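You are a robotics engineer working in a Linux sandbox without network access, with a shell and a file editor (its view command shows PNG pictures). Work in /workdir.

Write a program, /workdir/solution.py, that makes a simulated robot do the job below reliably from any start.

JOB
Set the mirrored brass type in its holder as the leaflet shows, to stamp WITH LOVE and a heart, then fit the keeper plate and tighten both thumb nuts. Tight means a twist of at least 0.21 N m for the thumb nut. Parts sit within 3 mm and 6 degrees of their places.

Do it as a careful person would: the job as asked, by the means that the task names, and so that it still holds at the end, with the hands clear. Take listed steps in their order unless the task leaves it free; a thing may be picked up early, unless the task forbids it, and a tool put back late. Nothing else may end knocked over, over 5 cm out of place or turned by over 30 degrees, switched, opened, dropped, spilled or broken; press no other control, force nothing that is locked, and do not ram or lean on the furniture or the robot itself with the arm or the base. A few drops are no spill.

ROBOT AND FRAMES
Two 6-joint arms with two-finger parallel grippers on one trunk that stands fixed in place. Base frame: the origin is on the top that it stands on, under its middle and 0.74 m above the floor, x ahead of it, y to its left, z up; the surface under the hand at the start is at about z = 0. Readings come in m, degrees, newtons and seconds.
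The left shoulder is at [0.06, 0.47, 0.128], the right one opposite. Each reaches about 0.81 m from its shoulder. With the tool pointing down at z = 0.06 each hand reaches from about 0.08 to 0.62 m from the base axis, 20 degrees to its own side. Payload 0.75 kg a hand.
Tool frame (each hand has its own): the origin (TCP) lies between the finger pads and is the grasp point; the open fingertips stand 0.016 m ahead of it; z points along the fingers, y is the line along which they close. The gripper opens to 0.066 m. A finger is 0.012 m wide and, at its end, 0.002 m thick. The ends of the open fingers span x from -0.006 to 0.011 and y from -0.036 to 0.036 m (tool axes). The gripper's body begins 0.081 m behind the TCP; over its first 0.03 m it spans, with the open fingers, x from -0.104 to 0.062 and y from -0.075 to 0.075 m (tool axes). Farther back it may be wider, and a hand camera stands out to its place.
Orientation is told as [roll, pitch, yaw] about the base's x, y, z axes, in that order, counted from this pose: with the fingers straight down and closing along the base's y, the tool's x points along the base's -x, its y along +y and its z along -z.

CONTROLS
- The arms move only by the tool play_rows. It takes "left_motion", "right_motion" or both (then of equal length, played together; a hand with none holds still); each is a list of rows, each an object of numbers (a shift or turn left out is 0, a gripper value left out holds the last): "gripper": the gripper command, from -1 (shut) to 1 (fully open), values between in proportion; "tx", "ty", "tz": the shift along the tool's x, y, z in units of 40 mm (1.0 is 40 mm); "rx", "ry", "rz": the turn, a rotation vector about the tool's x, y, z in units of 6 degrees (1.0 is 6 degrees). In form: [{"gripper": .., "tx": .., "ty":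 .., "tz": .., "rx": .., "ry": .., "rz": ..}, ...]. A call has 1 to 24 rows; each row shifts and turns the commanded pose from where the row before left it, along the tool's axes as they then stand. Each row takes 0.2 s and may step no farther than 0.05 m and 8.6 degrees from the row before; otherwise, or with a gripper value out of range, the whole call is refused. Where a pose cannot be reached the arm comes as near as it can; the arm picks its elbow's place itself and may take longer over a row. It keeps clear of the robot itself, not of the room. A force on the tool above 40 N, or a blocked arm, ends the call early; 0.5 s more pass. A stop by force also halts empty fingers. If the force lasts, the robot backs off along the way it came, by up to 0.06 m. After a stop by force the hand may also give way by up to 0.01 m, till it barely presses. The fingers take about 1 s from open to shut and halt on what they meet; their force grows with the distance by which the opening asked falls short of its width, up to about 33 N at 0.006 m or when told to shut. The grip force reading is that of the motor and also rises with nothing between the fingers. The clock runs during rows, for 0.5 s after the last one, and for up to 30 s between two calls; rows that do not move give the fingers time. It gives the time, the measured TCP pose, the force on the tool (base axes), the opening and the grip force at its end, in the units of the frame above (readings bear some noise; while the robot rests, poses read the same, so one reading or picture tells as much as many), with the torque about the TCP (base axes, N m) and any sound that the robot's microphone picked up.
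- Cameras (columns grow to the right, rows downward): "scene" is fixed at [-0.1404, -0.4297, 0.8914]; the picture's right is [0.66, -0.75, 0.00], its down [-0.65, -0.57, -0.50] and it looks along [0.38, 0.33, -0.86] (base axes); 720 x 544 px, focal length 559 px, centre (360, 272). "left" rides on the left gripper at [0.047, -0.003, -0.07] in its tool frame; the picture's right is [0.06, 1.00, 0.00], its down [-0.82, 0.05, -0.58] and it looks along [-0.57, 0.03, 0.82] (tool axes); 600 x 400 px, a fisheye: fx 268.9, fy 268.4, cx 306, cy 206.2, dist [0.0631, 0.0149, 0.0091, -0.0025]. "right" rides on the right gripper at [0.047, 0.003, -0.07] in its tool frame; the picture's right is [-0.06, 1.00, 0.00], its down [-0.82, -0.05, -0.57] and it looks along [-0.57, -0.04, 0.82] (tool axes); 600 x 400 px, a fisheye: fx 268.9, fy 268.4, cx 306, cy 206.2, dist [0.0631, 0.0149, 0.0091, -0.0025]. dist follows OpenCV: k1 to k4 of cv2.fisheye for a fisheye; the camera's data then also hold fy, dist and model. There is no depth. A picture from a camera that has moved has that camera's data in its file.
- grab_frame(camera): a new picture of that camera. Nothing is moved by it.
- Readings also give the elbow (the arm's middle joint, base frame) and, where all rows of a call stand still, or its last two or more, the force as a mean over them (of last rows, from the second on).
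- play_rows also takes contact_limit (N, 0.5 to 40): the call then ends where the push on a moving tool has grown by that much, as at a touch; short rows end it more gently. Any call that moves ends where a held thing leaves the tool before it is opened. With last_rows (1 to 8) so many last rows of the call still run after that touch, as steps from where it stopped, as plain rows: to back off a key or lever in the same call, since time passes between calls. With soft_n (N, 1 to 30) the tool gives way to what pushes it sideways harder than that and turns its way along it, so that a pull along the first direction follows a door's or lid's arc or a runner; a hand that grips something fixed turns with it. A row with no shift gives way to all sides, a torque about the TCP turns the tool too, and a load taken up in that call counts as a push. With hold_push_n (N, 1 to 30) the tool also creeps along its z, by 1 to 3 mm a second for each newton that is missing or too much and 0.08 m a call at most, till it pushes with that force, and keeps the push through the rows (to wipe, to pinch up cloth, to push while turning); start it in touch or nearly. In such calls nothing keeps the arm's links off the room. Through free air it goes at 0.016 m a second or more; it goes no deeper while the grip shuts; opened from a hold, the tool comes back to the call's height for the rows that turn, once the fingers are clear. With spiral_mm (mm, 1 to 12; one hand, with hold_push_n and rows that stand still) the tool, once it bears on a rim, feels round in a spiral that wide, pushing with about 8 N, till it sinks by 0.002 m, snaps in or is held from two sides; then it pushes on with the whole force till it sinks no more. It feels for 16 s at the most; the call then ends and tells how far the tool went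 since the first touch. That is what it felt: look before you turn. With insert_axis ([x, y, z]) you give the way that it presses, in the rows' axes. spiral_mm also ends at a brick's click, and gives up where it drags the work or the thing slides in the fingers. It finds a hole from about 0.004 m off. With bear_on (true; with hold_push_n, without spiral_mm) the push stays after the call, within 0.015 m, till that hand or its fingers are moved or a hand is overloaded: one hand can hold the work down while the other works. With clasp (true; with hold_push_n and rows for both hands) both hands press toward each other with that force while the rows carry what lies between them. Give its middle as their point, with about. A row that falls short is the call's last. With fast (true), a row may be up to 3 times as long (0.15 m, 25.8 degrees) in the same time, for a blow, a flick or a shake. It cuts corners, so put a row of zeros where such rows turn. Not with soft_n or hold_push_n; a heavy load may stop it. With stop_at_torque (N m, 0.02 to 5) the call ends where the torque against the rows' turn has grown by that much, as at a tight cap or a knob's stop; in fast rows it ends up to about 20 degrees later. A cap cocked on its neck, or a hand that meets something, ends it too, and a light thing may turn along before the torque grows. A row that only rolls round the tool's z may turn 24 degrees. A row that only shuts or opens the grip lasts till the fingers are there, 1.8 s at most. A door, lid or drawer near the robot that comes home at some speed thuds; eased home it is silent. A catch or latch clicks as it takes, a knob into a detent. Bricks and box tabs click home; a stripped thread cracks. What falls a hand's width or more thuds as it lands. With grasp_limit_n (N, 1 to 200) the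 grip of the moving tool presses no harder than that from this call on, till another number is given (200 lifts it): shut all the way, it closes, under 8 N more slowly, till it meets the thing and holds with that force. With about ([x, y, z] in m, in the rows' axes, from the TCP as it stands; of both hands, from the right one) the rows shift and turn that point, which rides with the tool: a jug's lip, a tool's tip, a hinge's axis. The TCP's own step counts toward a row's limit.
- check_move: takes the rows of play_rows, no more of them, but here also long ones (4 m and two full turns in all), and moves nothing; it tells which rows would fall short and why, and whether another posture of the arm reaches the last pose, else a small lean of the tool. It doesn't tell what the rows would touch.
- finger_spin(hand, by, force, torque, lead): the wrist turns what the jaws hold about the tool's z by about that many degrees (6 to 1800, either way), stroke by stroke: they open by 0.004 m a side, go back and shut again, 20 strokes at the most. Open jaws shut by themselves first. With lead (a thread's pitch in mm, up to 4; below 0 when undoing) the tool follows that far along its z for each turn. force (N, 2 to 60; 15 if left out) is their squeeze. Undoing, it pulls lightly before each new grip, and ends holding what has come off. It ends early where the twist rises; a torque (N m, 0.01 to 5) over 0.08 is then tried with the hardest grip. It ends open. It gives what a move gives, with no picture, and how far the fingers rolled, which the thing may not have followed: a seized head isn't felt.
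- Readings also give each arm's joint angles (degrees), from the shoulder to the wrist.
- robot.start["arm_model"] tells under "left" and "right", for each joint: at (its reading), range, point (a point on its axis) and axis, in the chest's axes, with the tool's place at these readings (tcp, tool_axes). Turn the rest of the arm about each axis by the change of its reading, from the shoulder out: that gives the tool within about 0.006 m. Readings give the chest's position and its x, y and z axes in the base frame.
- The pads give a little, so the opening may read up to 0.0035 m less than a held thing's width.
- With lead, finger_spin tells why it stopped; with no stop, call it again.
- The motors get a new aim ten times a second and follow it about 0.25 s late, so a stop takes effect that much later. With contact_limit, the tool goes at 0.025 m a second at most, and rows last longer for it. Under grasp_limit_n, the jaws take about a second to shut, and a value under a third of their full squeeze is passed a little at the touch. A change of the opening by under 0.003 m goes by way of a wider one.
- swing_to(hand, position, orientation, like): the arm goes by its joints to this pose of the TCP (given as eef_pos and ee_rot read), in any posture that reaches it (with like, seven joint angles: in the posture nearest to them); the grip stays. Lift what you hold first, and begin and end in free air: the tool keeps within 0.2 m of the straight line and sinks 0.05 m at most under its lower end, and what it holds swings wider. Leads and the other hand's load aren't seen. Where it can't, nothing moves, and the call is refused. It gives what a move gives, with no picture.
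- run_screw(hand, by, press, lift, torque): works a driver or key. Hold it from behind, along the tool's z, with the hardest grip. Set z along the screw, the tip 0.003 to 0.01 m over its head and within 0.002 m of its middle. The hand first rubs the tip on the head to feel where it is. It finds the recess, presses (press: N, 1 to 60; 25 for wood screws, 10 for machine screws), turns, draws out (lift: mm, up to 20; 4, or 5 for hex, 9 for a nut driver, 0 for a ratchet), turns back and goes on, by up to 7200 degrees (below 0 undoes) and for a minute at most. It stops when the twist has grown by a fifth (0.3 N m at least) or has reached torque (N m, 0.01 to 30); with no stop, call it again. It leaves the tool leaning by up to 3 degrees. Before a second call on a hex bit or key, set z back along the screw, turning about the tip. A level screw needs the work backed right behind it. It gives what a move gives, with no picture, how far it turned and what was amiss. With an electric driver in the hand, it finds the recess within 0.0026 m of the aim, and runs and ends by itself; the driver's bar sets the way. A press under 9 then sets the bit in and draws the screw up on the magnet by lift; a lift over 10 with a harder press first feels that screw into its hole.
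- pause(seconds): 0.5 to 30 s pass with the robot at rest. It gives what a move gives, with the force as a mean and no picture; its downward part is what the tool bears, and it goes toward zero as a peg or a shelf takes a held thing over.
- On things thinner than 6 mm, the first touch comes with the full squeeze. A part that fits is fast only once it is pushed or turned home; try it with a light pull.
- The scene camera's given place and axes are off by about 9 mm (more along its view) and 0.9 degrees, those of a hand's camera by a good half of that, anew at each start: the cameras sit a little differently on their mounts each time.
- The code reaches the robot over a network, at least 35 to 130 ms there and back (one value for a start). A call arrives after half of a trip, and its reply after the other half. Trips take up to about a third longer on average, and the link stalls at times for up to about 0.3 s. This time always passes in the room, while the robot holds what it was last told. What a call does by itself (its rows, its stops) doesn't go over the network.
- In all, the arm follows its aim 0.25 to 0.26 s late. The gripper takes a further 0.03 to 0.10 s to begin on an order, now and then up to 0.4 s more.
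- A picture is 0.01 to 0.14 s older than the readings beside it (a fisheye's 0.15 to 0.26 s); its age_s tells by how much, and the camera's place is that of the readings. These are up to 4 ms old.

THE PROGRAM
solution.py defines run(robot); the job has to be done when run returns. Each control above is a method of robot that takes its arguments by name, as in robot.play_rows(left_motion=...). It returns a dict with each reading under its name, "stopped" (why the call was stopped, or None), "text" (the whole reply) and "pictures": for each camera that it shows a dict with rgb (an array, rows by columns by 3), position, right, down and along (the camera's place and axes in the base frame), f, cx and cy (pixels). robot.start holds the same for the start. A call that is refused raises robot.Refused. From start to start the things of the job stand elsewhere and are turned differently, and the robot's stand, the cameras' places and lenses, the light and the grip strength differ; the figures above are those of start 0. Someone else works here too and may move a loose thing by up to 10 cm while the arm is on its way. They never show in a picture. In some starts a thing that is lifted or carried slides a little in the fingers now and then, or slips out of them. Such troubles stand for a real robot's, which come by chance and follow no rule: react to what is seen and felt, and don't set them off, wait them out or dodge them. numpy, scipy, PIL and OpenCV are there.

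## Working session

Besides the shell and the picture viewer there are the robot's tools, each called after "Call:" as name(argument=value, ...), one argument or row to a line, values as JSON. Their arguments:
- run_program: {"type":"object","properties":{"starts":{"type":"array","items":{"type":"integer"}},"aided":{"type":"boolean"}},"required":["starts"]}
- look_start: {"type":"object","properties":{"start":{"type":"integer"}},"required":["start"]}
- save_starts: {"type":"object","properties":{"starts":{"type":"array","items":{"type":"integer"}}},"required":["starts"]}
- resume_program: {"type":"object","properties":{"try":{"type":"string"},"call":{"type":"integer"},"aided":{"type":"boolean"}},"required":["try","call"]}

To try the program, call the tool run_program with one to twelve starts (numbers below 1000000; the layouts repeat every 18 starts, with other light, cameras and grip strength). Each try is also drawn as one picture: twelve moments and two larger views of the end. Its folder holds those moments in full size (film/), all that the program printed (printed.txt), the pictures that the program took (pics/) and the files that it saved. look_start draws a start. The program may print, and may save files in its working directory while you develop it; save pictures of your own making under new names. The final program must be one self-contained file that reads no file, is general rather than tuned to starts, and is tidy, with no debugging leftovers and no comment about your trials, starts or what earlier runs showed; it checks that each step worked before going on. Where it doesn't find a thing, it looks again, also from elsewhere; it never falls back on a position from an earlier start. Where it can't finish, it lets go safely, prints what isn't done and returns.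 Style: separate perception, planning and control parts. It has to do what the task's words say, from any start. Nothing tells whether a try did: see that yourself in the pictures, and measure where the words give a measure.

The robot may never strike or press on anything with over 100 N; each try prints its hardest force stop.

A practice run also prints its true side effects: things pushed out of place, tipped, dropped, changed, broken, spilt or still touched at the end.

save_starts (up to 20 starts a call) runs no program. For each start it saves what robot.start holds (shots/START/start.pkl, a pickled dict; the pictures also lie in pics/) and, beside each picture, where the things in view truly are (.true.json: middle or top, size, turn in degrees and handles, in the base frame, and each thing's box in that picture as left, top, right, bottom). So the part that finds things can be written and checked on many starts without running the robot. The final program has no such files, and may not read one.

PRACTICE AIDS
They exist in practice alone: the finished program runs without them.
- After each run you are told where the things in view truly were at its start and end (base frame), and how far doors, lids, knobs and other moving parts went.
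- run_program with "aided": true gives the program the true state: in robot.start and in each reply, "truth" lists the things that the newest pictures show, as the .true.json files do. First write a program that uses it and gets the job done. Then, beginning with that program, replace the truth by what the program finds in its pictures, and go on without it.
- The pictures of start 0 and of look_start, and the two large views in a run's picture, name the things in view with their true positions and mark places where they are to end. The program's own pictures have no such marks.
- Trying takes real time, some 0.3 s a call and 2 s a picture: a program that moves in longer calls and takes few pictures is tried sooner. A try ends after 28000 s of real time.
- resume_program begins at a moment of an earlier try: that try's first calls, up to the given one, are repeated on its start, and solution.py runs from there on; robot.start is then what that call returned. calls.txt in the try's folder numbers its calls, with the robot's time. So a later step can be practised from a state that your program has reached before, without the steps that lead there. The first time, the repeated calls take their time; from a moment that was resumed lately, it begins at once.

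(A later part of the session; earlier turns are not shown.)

```bash
cd /workdir; cat src/n_skills.py
```

```text
# ======================================================================================
# Control: handling things
# ======================================================================================

# Places (for the left hand), yaw, pitch and roll from which each hand looks over the table.
SURVEY = [((0.30, 0.32, 0.20), 0, 10, 0), ((0.35, 0.26, 0.16), 0, 0, 0), ((0.33, 0.08, 0.16), 0, 0, 0),
          ((0.21, 0.07, 0.15), 0, 10, 0), ((0.17, 0.24, 0.20), 0, 15, 0), ((0.26, 0.27, 0.16), 90, 0, 0),
          ((0.23, 0.04, 0.11), 90, 0, 0), ((0.26, 0.16, 0.14), -45, 0, 25), ((0.24, 0.10, 0.11), -90, 0, 0),
          ((0.24, 0.17, 0.15), -170, 0, 0), ((0.20, 0.27, 0.17), -90, 0, 0)]
PARKED = (0.24, 0.40, 0.20), 0, 0, 0
GIVE = 1.1 * MM  # by about this much the opening reads less than the width of what is held


class Missing(Setback):
    """A thing is not where it was thought to be."""

    def __init__(self, thing, message):
        super().__init__(f"the {thing.name or 'block'} {message}")
        self.thing = thing


def station(hand, place, yaw, pitch, roll):
    """A tool pose that is given for the left hand, mirrored for the right one."""
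    return tool_pose(np.array(place) * [1, hand.side, 1], hand.side * yaw * DEG, pitch * DEG,
                     hand.side * roll * DEG)


def survey(rig, lift):
    """Pictures of the whole table; the hands start high or parked, and end parked."""
    def go(hand, view):
        goal = hand.eye.joints(raised(station(hand, *view), lift))
        hand.follow(sweep(hand.eye, [hand.joints, goal], hand.skin), opening=FULL_OPENING, rest=1)

    pictures = []
    go(rig.hands[1], PARKED)
    for hand in rig.hands:
        for view in SURVEY:
            go(hand, view)
            pictures.append(hand.look())
        go(hand, PARKED)
    return pictures


def around(point, reach):
    return [(value - reach, value + reach) for value in point[:2]]


class Handler:
    """Takes things, carries them and puts them down, and keeps the world up to date."""

    def __init__(self, rig, world):
        self.rig, self.hands, self.world = rig, rig.hands, world
        self.origin = None  # the pose from which the last thing was taken

    def park(self, hand):
        target = station(hand, *PARKED)
        if length(hand.tool[:3, 3] - target[:3, 3]) > 30 * MM:
            self.go(hand, target)

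    def go(self, hand, target):
        thing = hand.held and hand.held.thing
        hand.rise()
        route = plan_route(Room(self.world, [thing]), hand, target, hand.skin,
                           0.6 if thing is self.world.keeper else 1.0)
        hand.follow(route, opening=None if thing else FULL_OPENING, rest=1)

    def hover(self, hand, tool):
        """Brings a hand over a tool pose and takes a picture there."""
        for other in self.hands:
            if other is not hand:
                self.park(other)
        target = lifted(tool, hand.skin)
        self.go(hand, target)
        if length(hand.tool[:3, 3] - target[:3, 3]) > 6 * MM:
            hand.move(target, rest=1)
        if length(hand.tool[:3, 3] - target[:3, 3]) > 6 * MM:
            hand.failed.append(tool)
            raise Setback(f"the {hand.name} arm fell short")
        return hand.look()

    def look_at(self, point, count, distance=0.2):
        views = plan_views(Room(self.world), self.hands, point, count, distance)
        return [self.hover(hand, tool) for hand, tool in sorted(views, key=lambda view: view[0].side)]

    def approach(self, move):
        """Measures a thing from over it; gives the Move that fits what was seen, or None."""
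        thing = move.grip.thing
        tool = thing.pose @ move.grip.tool
        picture = self.hover(move.hand, tool)
        if not self.world.examine(thing, picture):
            raise Missing(thing, "is not where it was")
        self.world.examine_around(thing, picture)
        return Planner(self.world, self.hands, thing, []).renew(move, tool)

    def pick(self, move):
        hand, grip, thing = move.hand, move.grip, move.grip.thing
        tool = thing.pose @ grip.tool
        hand.failed.append(tool)
        hand.move(lifted(tool, hand.skin), opening=move.opening, rest=1)
        if move.opening < grip.width + 12 * MM:
            top = apply(thing.pose, thing.shape.corners())[..., 2].max()
            over = raised(tool, top + 8 * MM - apply(tool, FINGER)[:, 2].min())
            hand.move(over)
            if abs(step_between(over, hand.tool)[1]) > 0.7 * MM:
                hand.move(over)
        hand.move(tool, touch=True)
        log('pick', thing.name, hand.name, f'ease {move.ease:.2f} open {move.opening*1e3:.0f} lean {tilt_of(-tool[:3,2])/DEG:.0f} err', step_between(tool, hand.tool)/([MM]*3+[DEG]*3))
        if hand.tool[2, 3] > tool[2, 3] + 2 * MM:
            hand.move(tool, touch=True)
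        if hand.tool[2, 3] > tool[2, 3] + 5.5 * MM:
            raise Missing(thing, "could not be reached")
        reached = inverse(thing.pose) @ hand.tool
        hand.grip(0)
        log('  width', f'{(hand.opening-grip.width)*1e3:.1f}', hand.read('gripper_force'))
        if abs(hand.opening + GIVE - grip.width) > 3 * MM:
            hand.grip(move.opening)
            raise Missing(thing, "is not between the fingers")
        x, _, z = step_between(grip.tool, reached)[:3]
        hand.held = Grip(thing, grip.tool @ shift(x, 0, z), grip.width, grip.square, 0)
        hand.failed.pop()
        self.origin = thing.pose
        self.world.forget(thing)
        hand.rise()
        self.check_hold(hand)

    def check_hold(self, hand):
        thing = hand.held.thing
        thing.pose = hand.carried
        if hand.opening < hand.held.width - GIVE - 5 * MM:
            hand.held = None
            raise Missing(thing, "has slipped out")

    def bring(self, hand, where):
        """Carries the held thing over a pose and measures how it sits in the fingers."""
        picture = self.hover(hand, where @ hand.held.tool)
        self.check_hold(hand)
        thing = hand.held.thing
        seen = examine_held(thing, picture)
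        log('  held', seen, step_between(hand.held.tool, inverse(thing.pose) @ hand.tool)/([MM]*3+[DEG]*3))
        hand.held.tool = inverse(thing.pose) @ hand.tool
        return picture

    def let_go(self, hand, where):
        """Opens the fingers on a thing that has come to rest at a pose, and goes up."""
        grip = hand.held
        hand.grip(grip.width + RELEASE)
        hand.held, grip.thing.pose, grip.thing.views = None, where, []
        hand.rise()

    def put_down(self, hand, where):
        thing = hand.held.thing
        self.bring(hand, where)
        hand.carry(raised(where, 20 * MM), raised(where, 4 * MM))
        hand.carry(raised(where, -1 * MM), step=3 * MM, touch=True)
        if hand.carried[2, 3] > where[2, 3] + 1.5 * MM:
            hand.carry(raised(where, -2 * MM), step=3 * MM, touch=True)
        log('put', thing.name, where[:3, 3]/MM, step_between(where, hand.carried)/([MM]*3+[DEG]*3))
        if hand.carried[2, 3] > where[2, 3] + 7 * MM:
            hand.failed.append(where @ hand.held.tool)
            raise Setback(f"something is in the way of the {thing.name or 'block'}")
        if thing is not self.world.keeper:
            self.world.loose.append(thing)
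        self.let_go(hand, where)


def slanted(seat, side, edge, height, angle):
    """The keeper tipped about one long edge of its window, which is so many millimetres aside and up."""
    return (shift(side * edge * MM, 0, RAIL_TOP + height * MM) @ pose(rot_y(side * angle * DEG))
            @ shift(-side * WINDOW_HALF, 0, -RAIL_TOP) @ seat)


class Fitter(Handler):
    """Fits things to the holder. Seats are poses in its frame; offsets from them are in millimetres."""

    # The keeper dips one edge of its window beside the row, lines the blocks up with it and levels out.
    COMB = (12.5, 32, 28), (12.5, 20, 28), (7, 19.5, 28), (7, 19.3, 14), (7.3, 19, 0)
    THREAD = 1 * MM
    TIGHT = 0.3  # N m; the twist is read only roughly, so that more than the 0.21 N m wanted is asked

    def offset(self, hand, seat):
        return ((inverse(self.world.holder.pose) @ hand.carried)[:3, 3] - seat[:3, 3]) / MM

    def steer(self, hand, seat, *offsets, **options):
        """Carries the held thing through offsets from its seat; gives the offset that it reaches."""
        hand.carry(*(self.world.holder.pose @ shift(*np.array(offset) * MM) @ seat for offset in offsets), **options)
        log('   steer', np.array(offsets[-1]), self.offset(hand, seat), step_between(self.world.holder.pose @ seat, hand.carried)[3:] / DEG, hand.read('contact_force')[2])
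        return self.offset(hand, seat)

    def line_up(self, hand, seat, offset, within):
        for _ in range(4):
            if (np.abs(self.steer(hand, seat, offset, step=6 * MM) - offset) < within).all():
                return

    def thread_on(self, hand, seat, spots, above, below):
        """Lowers the held thing at one spot after another till it goes down; gives that spot or None."""
        for spot in spots:
            if self.steer(hand, seat, (*spot, above), (*spot, below), step=3 * MM, touch=True)[2] < below + 3:
                return spot
        return None

    def present(self, hand, seat):
        """Carries the held thing over a seat, and measures both it and the holder."""
        picture = self.bring(hand, self.world.holder.pose @ seat)
        if not self.world.examine_holder(picture, [hand.held.thing]):
            raise Missing(self.world.holder, "is not where it was")
        return picture

    def set_block(self, hand, seat):
        world, block = self.world, hand.held.thing
        picture = self.present(hand, shift(0, 3 * MM, 0) @ seat)
        log('  in hand', sorted([(round(v[0], 2), k) for k, v in read_letter([picture], block.pose).items()])[-2:])
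        world.examine_row(picture, world.row[-1:])
        taken = world.seat(world.row[-1])[1, 3] + BLOCK_HALF if world.row else -SLOT_HALF
        least, most = (np.array([taken + BLOCK_HALF, SLOT_HALF - BLOCK_HALF]) - seat[1, 3]) / MM
        aside = min(least + 3, most - 1.5)
        self.line_up(hand, seat, (0, least + 4, 40), (1.8, 1.8, 3))
        self.steer(hand, seat, (0, least + 4, 22), (0, aside, 12), step=8 * MM)
        spots = [(x, aside + y) for x, y in ((0, 0), (0, 0), (1, 0), (-1, 0), (0, -1), (2, -1), (-2, -1), (0, -2))]
        if self.thread_on(hand, seat, spots, 11.5, 2.3) is None:
            raise Setback(f"the {block.name} does not go into the slot")
        aim = np.array([0, 0.2])
        for within in 0.5, 0.6, 0.8, 1.0, 1.3:
            miss = self.steer(hand, seat, (*aim, 3.5), (*aim, -1), step=2 * MM, touch=True)[:2] - (0, 0.2)
            if (np.abs(miss) < (2 * within, within)).all():
                break
            aim = aim - 0.4 * miss
        world.row.append(block)
        self.let_go(hand, world.holder.pose @ shift(*miss * MM, 0) @ seat)
        picture = hand.look()
        world.examine_holder(picture)
        unseen = world.examine_row(picture, world.row)
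        log('  row', [b.name for b in unseen], *[f"{b.name}:{(world.seat(b)[:2,3]-slot_pose(i)[:2,3])*1e3}{(heading(world.seat(b)[:3,0])/DEG+90)%180-90:.0f}" for i, b in enumerate(world.row)])
        if block in unseen:
            raise Missing(block, "does not stand in the slot")

    def fit_keeper(self, hand, seat):
        world = self.world
        along = (world.seat(world.row[0])[1, 3] + world.seat(world.row[-1])[1, 3]) / 2 / MM
        room = Room(world, [world.keeper])
        side = max((1, -1), key=lambda side: room.ease(
            hand.eye, world.holder.pose @ slanted(seat, side, *self.COMB[1]) @ hand.held.tool))
        for attempt, nudge in enumerate((0, 0, 1.2, -1.2, 0, 2.2, -2.2)):
            before = hand.held.tool
            self.bring(hand, world.holder.pose @ shift(55 * MM, 0, 0) @ seat)
            picture = self.hover(hand, world.holder.pose @ seat @ hand.held.tool)
            unseen = world.examine_row(picture, world.row)
            log('  row', [b.name for b in unseen], *[f"{b.name}:{(world.seat(b)[:2,3]-slot_pose(i)[:2,3])*1e3}" for i, b in enumerate(world.row)])
            if len(unseen) > 6:
                raise Missing(world.holder, "is not where it was")
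            # An end of the keeper that was held up by the row has to go farther out.
            tipped = rotation_vector(seat @ before @ inverse(seat @ hand.held.tool))[0]
            log('  keeper', attempt, side, along, tipped / DEG)
            along += 1.3 * np.sign(tipped) if attempt and abs(tipped) > 1.2 * DEG else 0
            stages = [shift(0, (along + nudge) * MM, 0) @ slanted(seat, side, *stage) for stage in self.COMB]
            hand.carry(world.holder.pose @ raised(stages[0], 8 * MM))
            self.line_up(hand, stages[0], (0, 0, 0), (1.5, 1.2, 2))
            hand.carry(*(world.holder.pose @ stage for stage in stages[1:]), step=3 * MM, touch=True)
            log('  combed', self.offset(hand, seat), hand.read('contact_force')[2])
            spots = [(x, y + (along + nudge) / 2) for x, y in ((0, 0), (1, 0), (-1, 0), (0, 1.2), (0, -1.2))]
            spot = self.thread_on(hand, seat, spots, 19, 11) if self.offset(hand, seat)[2] < 21.3 else None
            if spot and self.thread_on(hand, seat, [spot] * 2, 8, 1):
                world.fitted.append(world.keeper)
                self.let_go(hand, world.holder.pose @ seat)
                picture = hand.look()
                unseen = world.examine_row(picture, world.row)
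                log('  row', [b.name for b in unseen], *[f"{b.name}:{(world.seat(b)[:2,3]-slot_pose(i)[:2,3])*1e3}" for i, b in enumerate(world.row)])
                return
        raise Setback("the keeper does not go over the row and the studs")

    def start_nut(self, hand, seat):
        """Puts the held nut on a stud and gives it its first turn."""
        world, nut = self.world, hand.held.thing
        self.present(hand, seat)
        self.line_up(hand, seat, (0, 0, 4), (1, 1, 2))
        ring = [(math.cos(angle), math.sin(angle)) for angle in np.arange(5) * 144 * DEG]
        spots = [(0, 0)] * 2 + [(radius * x, radius * y) for radius in (1.2, 2.4) for x, y in ring]
        if self.thread_on(hand, seat, spots, 2.5, -5) is None:
            raise Setback("the nut does not go onto the stud")
        nut.pose, hand.held = hand.carried, None
        world.fitted.append(nut)
        hand.spin(360 * DEG, self.TIGHT, self.THREAD)

    def tighten(self, nut):
        """Runs a nut down, centring the fingers anew for each turn, till it is seated and tight."""
        world = self.world
        moves = Planner(world, self.hands, nut, [], world.fitted).moves(nut.pose, True)
        if not moves:
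            raise Setback("no hand reaches the nut on its stud")
        hand, grip, held_fast = moves[0].hand, raised(moves[0].grip.tool, 3.5 * MM), False
        for _ in range(12):
            height = world.examine_nut(self.hover(hand, nut.pose @ grip), nut)
            if height is None:
                raise Missing(nut, "is not on its stud")
            hand.move(nut.pose @ grip, opening=2 * NUT_RADIUS + 12 * MM, touch=True)
            log('  at', step_between(nut.pose @ grip, hand.tool) / ([MM]*3+[DEG]*3), hand.joints[5] / DEG)
            angle, stop = hand.spin(360 * DEG, self.TIGHT, self.THREAD)
            log('  spun', step_between(nut.pose @ grip, hand.tool) / ([MM]*3+[DEG]*3), hand.opening)
            reached = "torque asked" in (stop or "")
            if reached and held_fast and angle < 90 * DEG:
                if height > 3 * MM:
                    raise Setback("the nut jams above the keeper")
                world.tight.append(nut)
                return
            held_fast = reached
        raise Setback("the nut does not get tight")
```

```bash
cd /workdir; cat src/m_control.py src/p_job.py
```

```text
# ======================================================================================
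# Control: the arms
# ======================================================================================

class Rig:
    """The robot with its latest readings and its two hands."""

    def __init__(self, robot):
        self.robot, self.readings = robot, robot.start
        self.hands = [Hand(self, "left", 1), Hand(self, "right", -1)]

    def call(self, control, **arguments):
        try:
            reply = getattr(self.robot, control)(**arguments)
        except self.robot.Refused as refusal:
            raise Setback(f"{control} was refused: {refusal}") from refusal
        if "left_eef_pos" in reply:
            self.readings = reply
        return reply


class Hand:
    """One arm, moved by true poses.

    Friction lets each joint stand still while its command crosses a dead band. The hand keeps
    track of how far the command lies from the middle of that band (the lead) and takes up the slack.
    """

    STILL = np.array([0.06, 0.08, 0.1, 0.1, 0.1, 0.1]) * DEG

    def __init__(self, rig, name, side):
        self.rig, self.name, self.side = rig, name, side
        self.linkage = Linkage(rig.readings, name)
        self.eye = Eye(self.linkage, rig.readings["pictures"][name], self.read_pose())
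        self.lead = np.zeros(6)
        self.held = None  # the Grip on what the hand holds
        self.failed = []  # tool poses at which a grasp has failed

    def read(self, key):
        return self.rig.readings[f"{self.name}_{key}"]

    def read_pose(self):
        roll, pitch, yaw = np.array(self.read("ee_rot")) * DEG
        return tool_pose(self.read("eef_pos"), yaw, pitch, roll)

    @property
    def joints(self):
        return self.linkage.solve(self.read_pose())

    @property
    def tool(self):
        return self.eye.tool(self.joints)

    @property
    def opening(self):
        return self.read("gripper_width")

    @property
    def carried(self):
        """The pose of the thing that is held."""
        return self.tool @ inverse(self.held.tool)

    @property
    def skin(self):
        """Points on the fingers and on what they hold."""
        if self.held:
            return np.vstack([finger_skin(self.held.width), self.held.load])
        return finger_skin(FULL_OPENING)

    def look(self):
        data = self.rig.call("grab_frame", camera=self.name)["pictures"][self.name]
        picture = Picture(data["rgb"], self.eye, self.joints, self.opening)
        picture.cover_fingers()
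        return picture

    def send(self, rows, **options):
        for start in range(0, len(rows), 24):
            reply = self.rig.call("play_rows", **{f"{self.name}_motion": rows[start:start + 24]}, **options)
            if reply["stopped"]:
                self.lead = np.zeros(6)
                raise Setback(f"the {self.name} arm was stopped: {reply['stopped']}")

    def grip(self, opening):
        self.send([{"gripper": 2 * opening / FULL_OPENING - 1}])

    def spin(self, angle, torque, pitch):
        """Turns what lies between the fingers clockwise; gives the angle turned and why it stopped."""
        reply = self.rig.call("finger_spin", hand=self.name, by=angle / DEG, torque=torque, lead=pitch / MM)
        self.lead = np.zeros(6)
        return reply["fingers rolled"] * DEG, reply["stopped"]

    def dead_band(self, joints):
        """Middle and half width of each joint's dead band; the shoulder's grows with the reach."""
        upper, fore, _ = self.linkage.links
        reach = upper * math.sin(joints[1]) + fore * math.sin(joints[1] + joints[2]) - 0.45
        return (np.array([0, -3.4 * reach, 0, 0, 0, 0]) * DEG,
                np.array([0.3, 0.58 + 1.3 * reach, 0.4, 0.12, 0.13, 0.27]) * DEG)

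    def follow(self, goals, opening=None, touch=False, rest=0):
        """Leads the joints through a list of goals; with touch, something may hold them back."""
        first = self.joints
        at, side = first, np.zeros(6)
        commands = [first + self.dead_band(first)[0] + self.lead]
        for goal in goals:
            moves = np.abs(goal - at) > self.STILL
            side, at = np.where(moves, np.sign(goal - at), side), np.where(moves, goal, at)
            for joints in [first, goal] if len(commands) == 1 and len(goals) > 1 else [goal]:
                middle, band = self.dead_band(joints)
                commands.append(joints + middle + side * band)
        poses = [self.linkage.forward(command) for command in commands]
        steps = [step_between(a, b) / ([40 * MM] * 3 + [6 * DEG] * 3) for a, b in zip(poses, poses[1:])]
        rows = [dict(zip(("tx", "ty", "tz", "rx", "ry", "rz"), map(float, step))) for step in steps]
        if opening is not None:
            rows[0]["gripper"] = 2 * opening / FULL_OPENING - 1
        self.send(rows + [{}] * rest, fast=any(length(s[:3]) > 1.24 or length(s[3:]) > 1.42 for s in steps))
        middle, band = self.dead_band(self.joints)
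        self.lead = commands[-1] - middle - self.joints
        if not touch:
            travel = np.abs(self.joints - first)
            driven = (side != 0) & (travel > self.STILL)
            surprise = np.where(driven, side * band, np.clip(self.lead, -band, band)) - self.lead
            self.lead += surprise * (1 if travel.max() > 12 * DEG or np.abs(surprise).max() > 0.9 * DEG else 0.5)

    def move(self, *targets, step=12 * MM, **options):
        """Goes through tool poses on straight lines."""
        poses = (self.tool,) + targets
        goals = [goal for a, b in zip(poses, poses[1:]) for goal in straight(self.eye, a, b, step)]
        self.follow(eased(self.joints, goals), **options)

    def carry(self, *targets, **options):
        """The same with poses of the thing that is held."""
        self.move(*(target @ self.held.tool for target in targets), **options)

    def rise(self):
        """Goes straight up to the height for travel."""
        target = lifted(self.tool, self.skin)
        if target[2, 3] > self.tool[2, 3] + 5 * MM:
            self.move(target, step=15 * MM, rest=1)


# ======================================================================================
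# The job
# ======================================================================================

def explore(rig):
    """Calibrates the arms and finds everything on the table, if need be from other heights too."""
    eyes = [hand.eye for hand in rig.hands]
    for lift in 0, 30 * MM, 15 * MM:
        pictures = survey(rig, lift)
        poses = calibrate(eyes, pictures)
        leaflet = find_leaflet(pictures, poses["board"]) if poses else None
        if leaflet is not None:
            world = World(poses, leaflet, [apply(eye.base, eye.linkage.shoulder) for eye in eyes])
            world.take_stock(pictures)
            return world
    raise Setback("the board, the holder, the keeper and the leaflet were not all found")


def turned(seat, angles):
    return [seat @ pose(rot_z(angle * DEG)) for angle in angles]


class Job(Fitter):
    """Decides step by step what is to be done next, and makes up for setbacks."""

    def __init__(self, rig, world):
        super().__init__(rig, world)
        self.missing = []  # things that have to be looked for
        self.surveys = 0

    def undone(self):
        world = self.world
        return ([f"set {name}" for name in ROW[len(world.row):]] + ["fit the keeper"] * (not world.fitted)
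                + ["tighten a nut"] * (2 - len(world.tight)))

    def work(self):
        setbacks = 0
        for _ in range(120):
            if not self.undone() or setbacks > 25 or self.surveys > 5:
                return
            try:
                self.step()
            except Setback as setback:
                print(f"Setback: {setback}")
                log('SETBACK', setback)
                setbacks += 1
                self.missing += [setback.thing] if isinstance(setback, Missing) else []

    def step(self):
        world = self.world
        loose_nuts = [nut for nut in world.fitted[1:] if nut not in world.tight]
        if any(hand.held for hand in self.hands):
            self.put_away()
        elif self.missing:
            self.search(self.missing.pop())
        elif len(world.row) < len(ROW):
            name = ROW[len(world.row)]
            seats = turned(slot_pose(len(world.row)), (0, 180) if name in SYMMETRIC else (0,))
            self.fetch(name, self.choose_block(name), seats, self.set_block)
        elif not world.fitted:
            self.fetch("keeper", world.keeper, turned(shift(0, 0, RAIL_TOP), (0, 180)), self.fit_keeper)
        elif loose_nuts:
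            self.tighten(loose_nuts[0])
        else:
            nut = max(world.nuts[::-1], key=lambda nut: nut.sure and nut.standing, default=None)
            sides = [-world.seat(fitted)[1, 3] for fitted in world.fitted[1:]] or [world.seat(nut or world.holder)[1, 3]]
            stud = shift(0, math.copysign(STUD_OFFSET, sides[0]), STUD_TOP)
            self.fetch("nut", nut, turned(stud, range(0, 360, 30)), self.start_nut)

    def choose_block(self, name):
        """The block that is the one wanted, or else the one that most likely is."""
        def doubt(block):
            if block.name == name:
                return 0 if block.sure else 1
            if block.name is None:
                return 2 if block.standing else 3
            return 5 if block.sure else 4

        block = min(self.world.blocks[::-1], key=doubt, default=None)
        return block if block and doubt(block) < 5 else None

    def fetch(self, name, thing, seats, fit):
        """Takes a thing one stage nearer to one of its seats."""
        world = self.world
        if thing is None:
            return self.look_over()
        goals = [world.holder.pose @ seat for seat in seats]
        move = Planner(world, self.hands, thing, goals).plan()
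        if not move:
            raise Missing(thing, "cannot be taken")
        old = thing.pose
        move = self.approach(move)
        log('approach', name, thing.name, thing.sure, bool(move), step_between(old, thing.pose)/([MM]*3+[DEG]*3))
        if thing in world.blocks and thing.standing and not thing.sure:
            self.read_closely(thing)
        elif move and (thing.name == name or not thing.standing):
            self.pick(move)
            where, final = Planner(world, self.hands, thing, goals).place(move.hand, move.hand.held)
            if where is None:
                raise Setback(f"there is no place for the {name}")
            if final:
                fit(move.hand, inverse(world.holder.pose) @ where)
            else:
                self.put_down(move.hand, where)

    def read_closely(self, block):
        pictures = block.views[-1:] + self.look_at(block.middle + 15 * MM * UP, 2, 0.13)
        lead = self.world.name_block(block, pictures)
        log('read closely', block.name, lead)
        if block.name is None:
            raise Missing(block, "cannot be read")
        block.sure = True

    def put_away(self):
        for hand in self.hands:
            if hand.held:
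                hand.rise()
                self.check_hold(hand)
                planner = Planner(self.world, self.hands, hand.held.thing, [self.origin])
                self.put_down(hand, planner.refuge(hand, hand.held, self.origin))

    def search(self, thing):
        """Looks for a thing round the place where it was last known to be."""
        self.world.forget(thing)
        if thing in (self.world.holder, self.world.keeper):
            self.look_over()
        else:
            self.world.take_stock(self.look_at(thing.middle, 4, 0.22), around(thing.middle, 0.14))
        log('stock', [(t.name, np.round(t.middle * 1e3).astype(int).tolist(), round(tilt_of(t.pose[:3, 2]) / DEG)) for t in self.world.loose if length(t.middle - thing.middle) < 0.16])

    def look_over(self):
        self.surveys += 1
        for hand in self.hands:
            self.park(hand)
        pictures = survey(self.rig, self.surveys % 3 * 12 * MM)
        self.world.find_bars(pictures)
        self.world.take_stock(pictures)
        log('survey', [(t.name, np.round(t.middle * 1e3).astype(int).tolist(), round(tilt_of(t.pose[:3, 2]) / DEG)) for t in self.world.loose])

    def leave(self):
        """Lets go of what is held and takes both hands clear."""
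        for action in [self.put_away] * 2 + [functools.partial(self.park, hand) for hand in self.hands]:
            try:
                action()
            except Setback as setback:
                print(f"Setback: {setback}")


def run(robot):
    rig = Rig(robot)
    try:
        job = Job(rig, explore(rig))
    except Setback as setback:
        print(f"Nothing was done: {setback}")
        return
    job.work()
    job.leave()
    print("Not done: " + ", ".join(job.undone()) if job.undone() else "The job is done.")
```

```bash
cd /workdir; cat src/f_world.py src/b_models.py
```

```text
# ======================================================================================
# Perception: what is where
# ======================================================================================

TABLE = ((-0.06, 0.62), (-0.56, 0.56))
HOLDER_TRUST = stiffness(2 * MM, 0.7 * MM, 0.4 * MM, [0.15 * DEG] * 2, 1.5 * DEG)
IN_FINGERS = stiffness(3 * MM, 0.5 * MM, 2 * MM, 3 * DEG, 7 * DEG, 2 * DEG)
PAD = shift(3.5 * MM, 0, 13 * MM)  # where the fingers hold a thing, in the tool frame


def slot_pose(index):
    """The place of a block of the row, in the holder's frame."""
    return shift(0, (index - (len(ROW) - 1) / 2) * PITCH, SLOT_FLOOR)


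class World:
    """The things on the table, as far as they have been seen."""

    def __init__(self, poses, leaflet, feet):
        self.board, self.leaflet = poses["board"], leaflet
        self.holder = Thing(HOLDER, poses["holder"], "holder")
        self.keeper = Thing(KEEPER, poses["keeper"], "keeper")
        self.anchor = poses["holder"]  # the holder's pose as it was seen from many sides
        self.loose = []  # blocks and nuts that lie about
        self.row = []  # the blocks in the slot, from right to left
        self.fitted = []  # the keeper and the nuts, once they are on the holder
        self.tight = []  # the nuts that have been tightened
        self.fixtures = [(self.board, [BOARD] + RESTS), (leaflet, [box(20, 215, -10, 310, x=17)]),
                         (np.eye(4), POST_FOOT), (POST_LEAN, POST)]
        self.fixtures += [(shift(foot[0], foot[1], 0), ARM_FOOT) for foot in feet]

    @property
    def blocks(self):
        return [thing for thing in self.loose if thing.shape is not NUT]

    @property
    def nuts(self):
        return [thing for thing in self.loose if thing.shape is NUT]

    def solids(self, without=()):
        """Poses and boxes of everything that may be in the way."""
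        things = dict.fromkeys([self.holder, self.keeper] + self.loose + self.row + self.fitted)
        return (self.fixtures + [(self.holder.pose, STUDS)]
                + [(t.pose, t.shape.solid) for t in things if t not in without])

    def ground(self, points):
        """Height of the board or the table under points."""
        on_board = (np.abs(apply(inverse(self.board), points)[..., :2]) < BOARD[1, :2]).all(-1)
        return np.where(on_board, BOARD[1, 2], 0.0)

    def taken(self, points):
        """Which points lie in grey things or behind the leaflet."""
        local = apply(inverse(self.leaflet), points)
        result = (local[..., 0] > -8 * MM) & (np.abs(local[..., 1]) < 0.225)
        for where, boxes in self.fixtures[2:] + [(t.pose, t.shape.solid) for t in [self.holder, self.keeper] + self.nuts]:
            result |= box_distance(apply(inverse(where), points), np.array(boxes)).min(-1) < 11 * MM
        return result

    def forget(self, thing):
        for things in self.loose, self.row, self.fitted:
            if thing in things:
                things.remove(thing)

    def find_bars(self, pictures):
        """Finds the holder and the keeper anew, in case that they have been moved."""
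        where = find_bar(pictures, HOLDER, self.board, BOARD[1, 2])
        if where is None:
            raise Setback("the holder is not to be seen")
        self.anchor = where if where[:3, 0] @ self.anchor[:3, 0] > 0 else where @ pose(rot_z(180 * DEG))
        self.move_holder(self.anchor)
        if self.keeper not in self.fitted:
            found = (find_bar(pictures, KEEPER, self.board, height, where) for height in (20 * MM, 6 * MM))
            self.keeper.pose = next((place for place in found if place is not None), self.keeper.pose)

    def take_stock(self, pictures, area=TABLE):
        """Forgets what the pictures no longer show in an area and adds what is new there."""
        for thing in list(self.loose):
            views = best_views(pictures, thing.middle, 3)
            if views and all(low < v < high for v, (low, high) in zip(thing.middle, area)):
                if not self.refit(thing, views, (5, 2.5), 3 * MM):
                    self.loose.remove(thing)
        for block in find_blocks(pictures, area, self.ground, self.blocks + self.row):
            if not self.taken(block.middle[None])[0] or block.middle[0] < self.leaflet[0, 3] + 0.01:
                self.name_block(block, best_views(pictures, block.middle + 15 * MM * UP, 3))
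                self.loose.append(block)
        wanted = 2 - sum(thing.shape is NUT for thing in self.loose + self.fitted)
        if wanted > 0:
            self.loose += find_nuts(pictures, area, self.board, self.ground, self.taken)[:wanted]

    def refit(self, thing, pictures, reaches, within):
        """Fits a loose thing anew; false if it is not seen within this distance of its place."""
        near = [t for t in self.loose if t is not thing and length(t.middle - thing.middle) < 60 * MM]
        views = [p.without([t for t in near if length(t.middle - p.camera[:3, 3])
                            < length(thing.middle - p.camera[:3, 3])]) for p in pictures]
        trial = copy.copy(thing)
        if thing.shape is NUT:
            share = fit_nut(views, trial, reaches, trust_about(thing.pose, ON_TABLE if thing.standing else LOOSELY))
        else:
            share = fit_block(views, trial, reaches, trust_about(thing.pose, ON_TABLE))
        if share < 0.4 or length(trial.middle - thing.middle) > within:
            return False
        thing.pose = trial.pose
        return True

    def name_block(self, block, pictures):
        """Reads the letter of a standing block; gives by how much it beats the next likeliest."""
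        if not block.standing or not pictures:
            return 0.0
        if block.shape is BLANK:
            block.name = "blank"
            return 1.0
        readings = read_letter(pictures, block.pose)
        first, second = sorted(readings, key=lambda name: -readings[name][0])[:2]
        block.name = first if readings[first][0] > 0.6 else None
        block.pose = readings[first][1] if block.name else block.pose
        return (readings[first][0] - readings[second][0]) / (1.02 - readings[second][0]) if block.name else 0.0

    def examine(self, thing, picture):
        """Measures a loose thing from close by; false if it is not there."""
        if thing is self.keeper:
            where, share = fit_shape([picture.without(self.loose)], KEEPER, thing.pose, (8, 4, 2), HOLDER_TRUST)
            thing.pose = where if share > 0.5 else thing.pose
            return share > 0.5
        if thing.shape is NUT:
            found, share = search_nut([picture], thing.middle + 6 * MM * UP, self.board, self.ground)
            if share < 0.5:
                return False
            thing.pose, thing.sure = found.pose, True
            return True
        name, thing.name = thing.name, None
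        there = thing.standing and self.refit(thing, [picture], (9, 4, 2.5), 5 * MM)
        if not there or thing.shape is BLANK:
            others = [block for block in self.blocks + self.row if block is not thing]
            found, area = search_block([picture], thing.middle, self.ground, others)
            if area < 100:
                return False
            if length(found.middle - thing.middle) < 9 * MM and thing.views:
                found, _ = search_block([picture] + thing.views, thing.middle, self.ground, others)
            thing.shape, thing.pose, thing.views = found.shape, found.pose, found.views
        thing.views = thing.views + [picture]
        lead = self.name_block(thing, [picture])
        thing.sure = lead > 0.5 or (thing.sure and thing.name == name)
        self.refit(thing, [picture], (3, 2), 5 * MM)
        return True

    def examine_around(self, thing, picture):
        """Measures the blocks next to a thing."""
        for other in self.blocks:
            if other is not thing and length(other.middle - thing.middle) < 45 * MM:
                self.refit(other, [picture], (4, 2.5), 3 * MM)

    def move_holder(self, where):
        change = where @ inverse(self.holder.pose)
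        for thing in [self.holder] + self.row + self.fitted:
            thing.pose = change @ thing.pose

    def examine_holder(self, picture, held=()):
        """Measures the holder from close by; false if it is not there."""
        view = picture.without(self.row + self.fitted + self.loose + list(held))
        where, share = fit_shape([view], HOLDER, self.anchor, (6, 3, 2), HOLDER_TRUST)
        log('  holder', step_between(self.anchor, where)/([MM]*3+[DEG]*3), round(share, 2))
        if share > 0.45:
            self.move_holder(where)
        return share > 0.45

    def examine_row(self, picture, blocks):
        """Measures blocks in the slot by their letters; gives those that were not seen there."""
        unseen = []
        for block in blocks:
            if block.shape is LETTER:
                upright = self.holder.pose @ self.seat(block)
                likeness, where = read_letter([picture], upright, (0,), [block.name])[block.name]
                trial = Thing(LETTER, where, block.name)
                if likeness < 0.7 or fit_glyph([picture], trial) < 0.5:
                    unseen.append(block)
                else:
                    block.pose = trial.pose
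        return unseen

    def examine_nut(self, picture, nut):
        """Measures a nut on its stud; gives its height over the keeper, or None if it is not seen."""
        side = np.sign(self.seat(nut)[1, 3])
        seated = self.holder.pose @ shift(0, side * STUD_OFFSET, KEEPER_TOP)
        trials = [Thing(NUT, raised(seated, height * MM)) for height in range(0, 13, 3)]
        trust = stiffness([1 * MM] * 2, 3 * MM, [0.5 * DEG] * 3)
        shares = [fit_nut([picture], trial, (5, 3, 2), trust, None) for trial in trials]
        log('  nut', np.round(max(shares), 2), step_between(seated, trials[np.argmax(shares)].pose)[:3] / MM)
        if max(shares) < 0.35:
            return None
        nut.pose = trials[np.argmax(shares)].pose
        return step_between(seated, nut.pose)[2]

    def seat(self, block):
        """The pose, in the holder's frame, of a block that stands on the floor of the slot."""
        local = inverse(self.holder.pose) @ block.pose
        return pose(rot_z(heading(local[:3, 0])), (local[0, 3], local[1, 3], SLOT_FLOOR))


def examine_held(thing, picture):
    """Measures how a thing sits in the fingers; false if it is not seen there."""
    tool = picture.camera @ inverse(picture.eye.mount)
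    trust = trust_about(thing.pose, IN_FINGERS, tool @ PAD)
    for reaches in (7, 3, 2), (20, 12, 6, 3, 2):
        trial = copy.copy(thing)
        if thing.shape is KEEPER:
            trial.pose, share = fit_shape([picture], KEEPER, thing.pose, reaches, trust)
        else:
            share = (fit_nut if thing.shape is NUT else fit_block)([picture], trial, reaches, trust)
        if share > 0.5:
            thing.pose = trial.pose
            return True
    return False


# ======================================================================================
# Models of the things
# ======================================================================================

GLYPH_TOP = 34 * MM  # height of a letter's face over the underside of its block
CORNERS = np.array(list(itertools.product((False, True), repeat=3)))


def box(half_x, half_y, bottom, top, x=0.0, y=0.0):
    """Lower and upper corner of a box whose measures are given in millimetres."""
    return np.array([[x - half_x, y - half_y, bottom], [x + half_x, y + half_y, top]]) * MM


def frame_boxes(half_x, half_y, inner_x, inner_y, bottom, top):
    """Four boxes round a rectangular opening."""
    sides = [box((half_x - inner_x) / 2, half_y, bottom, top, x=s * (half_x + inner_x) / 2)
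             for s in (-1, 1)]
    ends = [box(inner_x, (half_y - inner_y) / 2, bottom, top, y=s * (half_y + inner_y) / 2)
            for s in (-1, 1)]
    return sides + ends


def box_distance(points, boxes):
    """Distance of each point from each box (the last axis); negative inside."""
    points = np.asarray(points)[..., None, :]
    beyond = np.maximum(boxes[:, 0] - points, points - boxes[:, 1])
    return length(np.maximum(beyond, 0)) + np.minimum(beyond.max(-1), 0)


def warmth(colours):
    """High on wood and brass, low on steel and on the black keeper."""
    return (colours[..., 0] - colours[..., 2]) / (colours.sum(-1) + 30)


def redness(colours):
    """High on wood, low on the green mats."""
    return (colours[..., 0] - colours[..., 1]) / (colours.sum(-1) + 30)


def colourfulness(colours):
    """High on wood, brass and the mats, low on steel and on the black keeper."""
    return np.maximum(warmth(colours), -0.02 - redness(colours))


def yellowness(colours):
    """Far higher on brass than on anything else."""
    return np.log((0.3 * colours[..., 0] + 0.7 * colours[..., 1] + 12) / (colours[..., 2] + 12))


def brightness(colours):
    return np.log(colours.mean(-1) + 30)


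class Shape:
    """A thing made of boxes, with points along its edges.

    The cue is a measure of colour that rises where a ray leaves the thing's outline. Sides of
    steel mirror the table, so that only the edges of upper faces serve for a fine fit. A black
    top does not count as part of the outline.
    """

    def __init__(self, boxes, spacing, cue, mirrors=True, black_top=False):
        self.boxes, self.cue, self.mirrors, self.black_top = np.array(boxes), cue, mirrors, black_top
        self.height = self.boxes[:, 1, 2].max()
        self.solid = self.boxes.copy()
        self.solid[-1, 1, 2] = GLYPH_TOP if black_top else self.solid[-1, 1, 2]
        points, tangents, upper = [], [], []
        for corners in self.boxes:
            for axis, first, second in itertools.product(range(3), (0, 1), (0, 1)):
                size = corners[1, axis] - corners[0, axis]
                count = round(size / spacing)
                share = np.empty((count, 3))
                share[:, axis] = (np.arange(count) + 0.5) / max(count, 1)
                share[:, (axis + 1) % 3], share[:, (axis + 2) % 3] = first, second
                points.append(corners[0] + share * (corners[1] - corners[0]))
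                tangents.append(np.tile(np.eye(3)[axis], (count, 1)))
                upper.append(share[:, 2] == 1)
        self.points, self.tangents = np.vstack(points), np.vstack(tangents)
        self.upper = np.concatenate(upper)

    def corners(self, grow=0.0):
        """The eight corners of each box; every second one is an upper corner."""
        return np.where(CORNERS, self.boxes[:, 1:] + grow, self.boxes[:, :1] - grow)

    def cast(self, origin, rays):
        """Distance at which each ray meets the thing (inf if never) and the face that it meets.

        A face is told by its axis, or by 3 if it is the black top.
        """
        spans = (self.boxes - origin) / (rays[:, None, None] + 1e-12)
        entries = np.minimum(spans[:, :, 0], spans[:, :, 1])
        enter, leave = entries.max(-1), np.maximum(spans[:, :, 0], spans[:, :, 1]).min(-1)
        enter = np.where((enter < leave) & (enter > 0), enter, np.inf)
        index, first = np.arange(len(rays)), enter.argmin(1)
        far, face = enter[index, first], entries[index, first].argmax(-1)
        if self.black_top:
            face[(face == 2) & (first == len(self.boxes) - 1) & (rays[:, 2] < 0)] = 3
        return far, face

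    def outline(self, picture, where, fine):
        """The edges to be seen: points, pixels, outward normals and which are on the outline."""
        view = inverse(picture.camera) @ where
        eye = inverse(view)[:3, 3]
        pixels = picture.lens.project(apply(view, self.points))
        along = picture.lens.project(apply(view, self.points + 1e-4 * self.tangents)) - pixels
        keep = np.flatnonzero(picture.shows(pixels) & (length(along) > 0.02)
                              & (self.upper | (not (fine and self.mirrors))))
        offsets = self.points[keep] - eye
        keep = keep[self.cast(eye, unit(offsets))[0] > length(offsets) - 2e-4]
        pixels, normals = pixels[keep], unit(along[keep])[:, ::-1] * [-1, 1]
        (far_a, face_a), (far_b, face_b) = (
            self.cast(eye, picture.lens.rays(pixels + s * normals) @ view[:3, :3]) for s in (1, -1))
        hit_a, hit_b = np.isfinite(far_a) & (face_a < 3), np.isfinite(far_b) & (face_b < 3)
        normals[hit_a & ~hit_b] *= -1
        jump = np.abs(np.where(hit_a, far_a, 0) - np.where(hit_b, far_b, 0)) > 4 * MM
        edge = (hit_a ^ hit_b) | (hit_a & hit_b & ((face_a != face_b) | jump))
        return self.points[keep][edge], pixels[edge], normals[edge], (hit_a ^ hit_b)[edge]


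# The board, the keeper and the holder have their length along y and their underside at z = 0.
BOARD = box(120, 310, 0, 8)
MATS = Shape([box(82.5, 67.5, 8.29, 8.3, x=-22.5, y=s * 232.5) for s in (-1, 1)], 8 * MM, redness)
KEEPER = Shape(frame_boxes(21, 127.6, 9, 73, 0, 5), 6 * MM, colourfulness)
HOLDER = Shape([box(27.7, 134.8, 0, 13.3)] + frame_boxes(22, 128.1, 11.8, 73.4, 13.3, 21.7), 8 * MM, warmth)
RESTS = [box(33, 6, 8, 20, x=20, y=s * 88) for s in (-1, 1)]
STUDS = [box(3, 3, 22, 38, y=s * 112) for s in (-1, 1)]
SLOT_HALF, WINDOW_HALF, STUD_OFFSET = 73 * MM, 9 * MM, 112 * MM
SLOT_FLOOR, RAIL_TOP, KEEPER_TOP, STUD_TOP = 14 * MM, 22 * MM, 27 * MM, 38 * MM
# The leaflet stands on its lower edge, which runs along y, and leans away from the robot.
LEAFLET = Shape([box(0.1, 210, 0, 297)], 10 * MM, warmth, mirrors=False)
LEAFLET_LEAN = pose(rot_y(27 * DEG))

# A block has its axes like the holder's when it is set; it is a foot with a narrower shank.
FOOT_HALF, SHANK_HALF, BLOCK_HALF, FOOT_TOP = 10 * MM, 8 * MM, 7 * MM, 7 * MM
LETTER, BLANK = (Shape([box(9.85, 6.88, 0, 7.2), box(7.85, 6.88, 7.2, top)], 2 * MM,
                       lambda colours: -0.15 * yellowness(colours), False, top > 30)
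                 for top in (30.7, 25.7))
ROW = ["W", "I", "T", "H", "blank", "L", "O", "V", "E", "heart"]  # from right to left
SYMMETRIC = {"I", "H", "O", "S", "N", "blank"}
PITCH = 14.3 * MM
NUT = Shape([box(14, 6, 0, 13), box(6, 14, 0, 13), box(10.5, 10.5, 0, 13)], 5 * MM, colourfulness)
NUT_RADIUS, NUT_BORE = 13.7 * MM, 3.7 * MM


def arc(x, y, half_x, half_y, first, last):
    angles = np.linspace(first, last, 16) * DEG
    return list(zip(x + half_x * np.cos(angles), y + half_y * np.sin(angles)))


# The middle lines of the letters as they print, in millimetres.
STROKES = {
    "W": [[(-4.9, 6), (-2.7, -6), (0, 5.5), (2.7, -6), (4.9, 6)]],
    "I": [[(0, -6), (0, 6)]],
    "T": [[(0, -6), (0, 5)], [(-4.2, 5.2), (4.2, 5.2)]],
    "H": [[(-3.9, -6), (-3.9, 6)], [(3.9, -6), (3.9, 6)], [(-3.9, 0.1), (3.9, 0.1)]],
    "L": [[(-3.3, 6), (-3.3, -5.2), (3.6, -5.2)]],
    "O": [arc(0, 0, 4.6, 5.1, 0, 180) + arc(0, 0, 4.6, 5.1, 180, 360)],
    "V": [[(-4.4, 6), (0, -6), (4.4, 6)]],
    "E": [[(3.8, 5.2), (-3.7, 5.2), (-3.7, -5.2), (4, -5.2)], [(-3.7, 0.1), (3.2, 0.1)]],
    "heart": [[(0, -3.7)] + arc(2.8, 2.2, 2.1, 2.0, -45, 170) + arc(-2.8, 2.2, 2.1, 2.0, 10, 225)],
    "S": [arc(0, 2.6, 3.5, 2.5, 20, 255) + arc(0, -2.5, 3.9, 2.6, 80, -165)],
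    "N": [[(-4, -6), (-4, 6), (-3.4, 6), (3.4, -6), (4, -6), (4, 6)]],
    "A": [[(-4.6, -6), (0, 6), (4.6, -6)], [(-3, -2), (3, -2)]],
}


class Glyph:
    """A mirrored letter on its block: a small picture of it, and points along its rim."""

    CELL = 0.4 * MM

    def __init__(self, name):
        fine = np.zeros((164, 164), np.uint8)
        lines = [np.round(np.array(line) * 10 + 81.5).astype(np.int32) for line in STROKES[name]]
        cv2.polylines(fine, lines, False, 1, 24)
        if name == "heart":
            cv2.fillPoly(fine, lines, 1)
        fine[:22] = fine[-22:] = 0
        soft = cv2.GaussianBlur(fine.astype(np.float32), None, 5)
        self.image = cv2.resize(soft, (41, 41), interpolation=cv2.INTER_AREA)[4:-4, 4:-4]
        rim = np.vstack(cv2.findContours(fine, cv2.RETR_LIST, cv2.CHAIN_APPROX_NONE)[0])[::12, 0, ::-1]
        slope = np.stack(np.gradient(soft), -1)[rim[:, 0], rim[:, 1]]
        self.points = np.column_stack([(rim - 81.5) * 0.1 * MM, np.full(len(rim), GLYPH_TOP)])
        self.normals = np.column_stack([-unit(slope), np.zeros(len(rim))])


GLYPHS = {name: Glyph(name) for name in STROKES}

# Straight edges of a finger in the tool frame; y counts outward from the finger's tip.
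FINGER_EDGES = np.array([[(-21.8, 5.6, -40), (-1.4, 0, 16)], [(-1.4, 0, 16), (8.4, 0, 16)],
                         [(8.4, 1.9, 16), (15.6, 17.5, -20)]]) * MM
FINGER_COVER = np.array([(-37, 9, -80), (-2.4, -1, 17), (9.5, -1, 17), (9.5, 3, 17), (18, 19, -18),
                         (21, 21, -27), (21, 45, -31), (14, 70, -65)]) * MM


def finger_points():
    """Points on the skin of a finger; y counts outward from its tip."""
    points = []
    for z in 16, 12.5, 9, 5, 0, -6, -13, -20, -27, -32, -42, -55:
        back = 16 - z
        far, near = -1.4 - 0.364 * back, min(8.4 + 0.2 * back, 20)
        inner, outer = 0.1 * back, np.interp(back, (0, 36, 43, 48), (1.9, 17.5, 22, 42))
        points += [(x, y, z) for x in np.linspace(far, near, 4) for y in (inner, outer)]
        points += [(x, y, z) for x in (far, near) for y in np.linspace(inner, outer, 4)[1:3] if back > 10]
    return np.array(points) * MM


FINGER = finger_points()
# Balls (middle and radius) that hold the two cameras, the rail and the motor of the gripper.
PALM = np.array([(x, y, z, 12) for x, z in ((53, -72), (53, -95), (35, -72)) for y in (-10, 10)]
                + [(x, y, z, 15) for x, z in ((-92, -103), (-92, -125), (-65, -100)) for y in (-12, 12)]
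                + [(0, y, -98, 22) for y in (-60, -30, 0, 30, 60)]
                + [(0, 0, z, 42) for z in (-130, -165, -200)]) * MM
POST_FOOT = [box(50, 28, 0, 50), box(28, 50, 0, 50), box(38, 38, 0, 100)]
POST, POST_LEAN = [box(26, 26, 0, 700)], pose(rot_y(-16 * DEG), (0, 0, 0.08))
ARM_FOOT = [box(102, 45, 0, 22), box(45, 102, 0, 22), box(78, 78, 0, 22), box(62, 62, 0, 150),
            box(60, 60, 0, 80, x=-140)]
```

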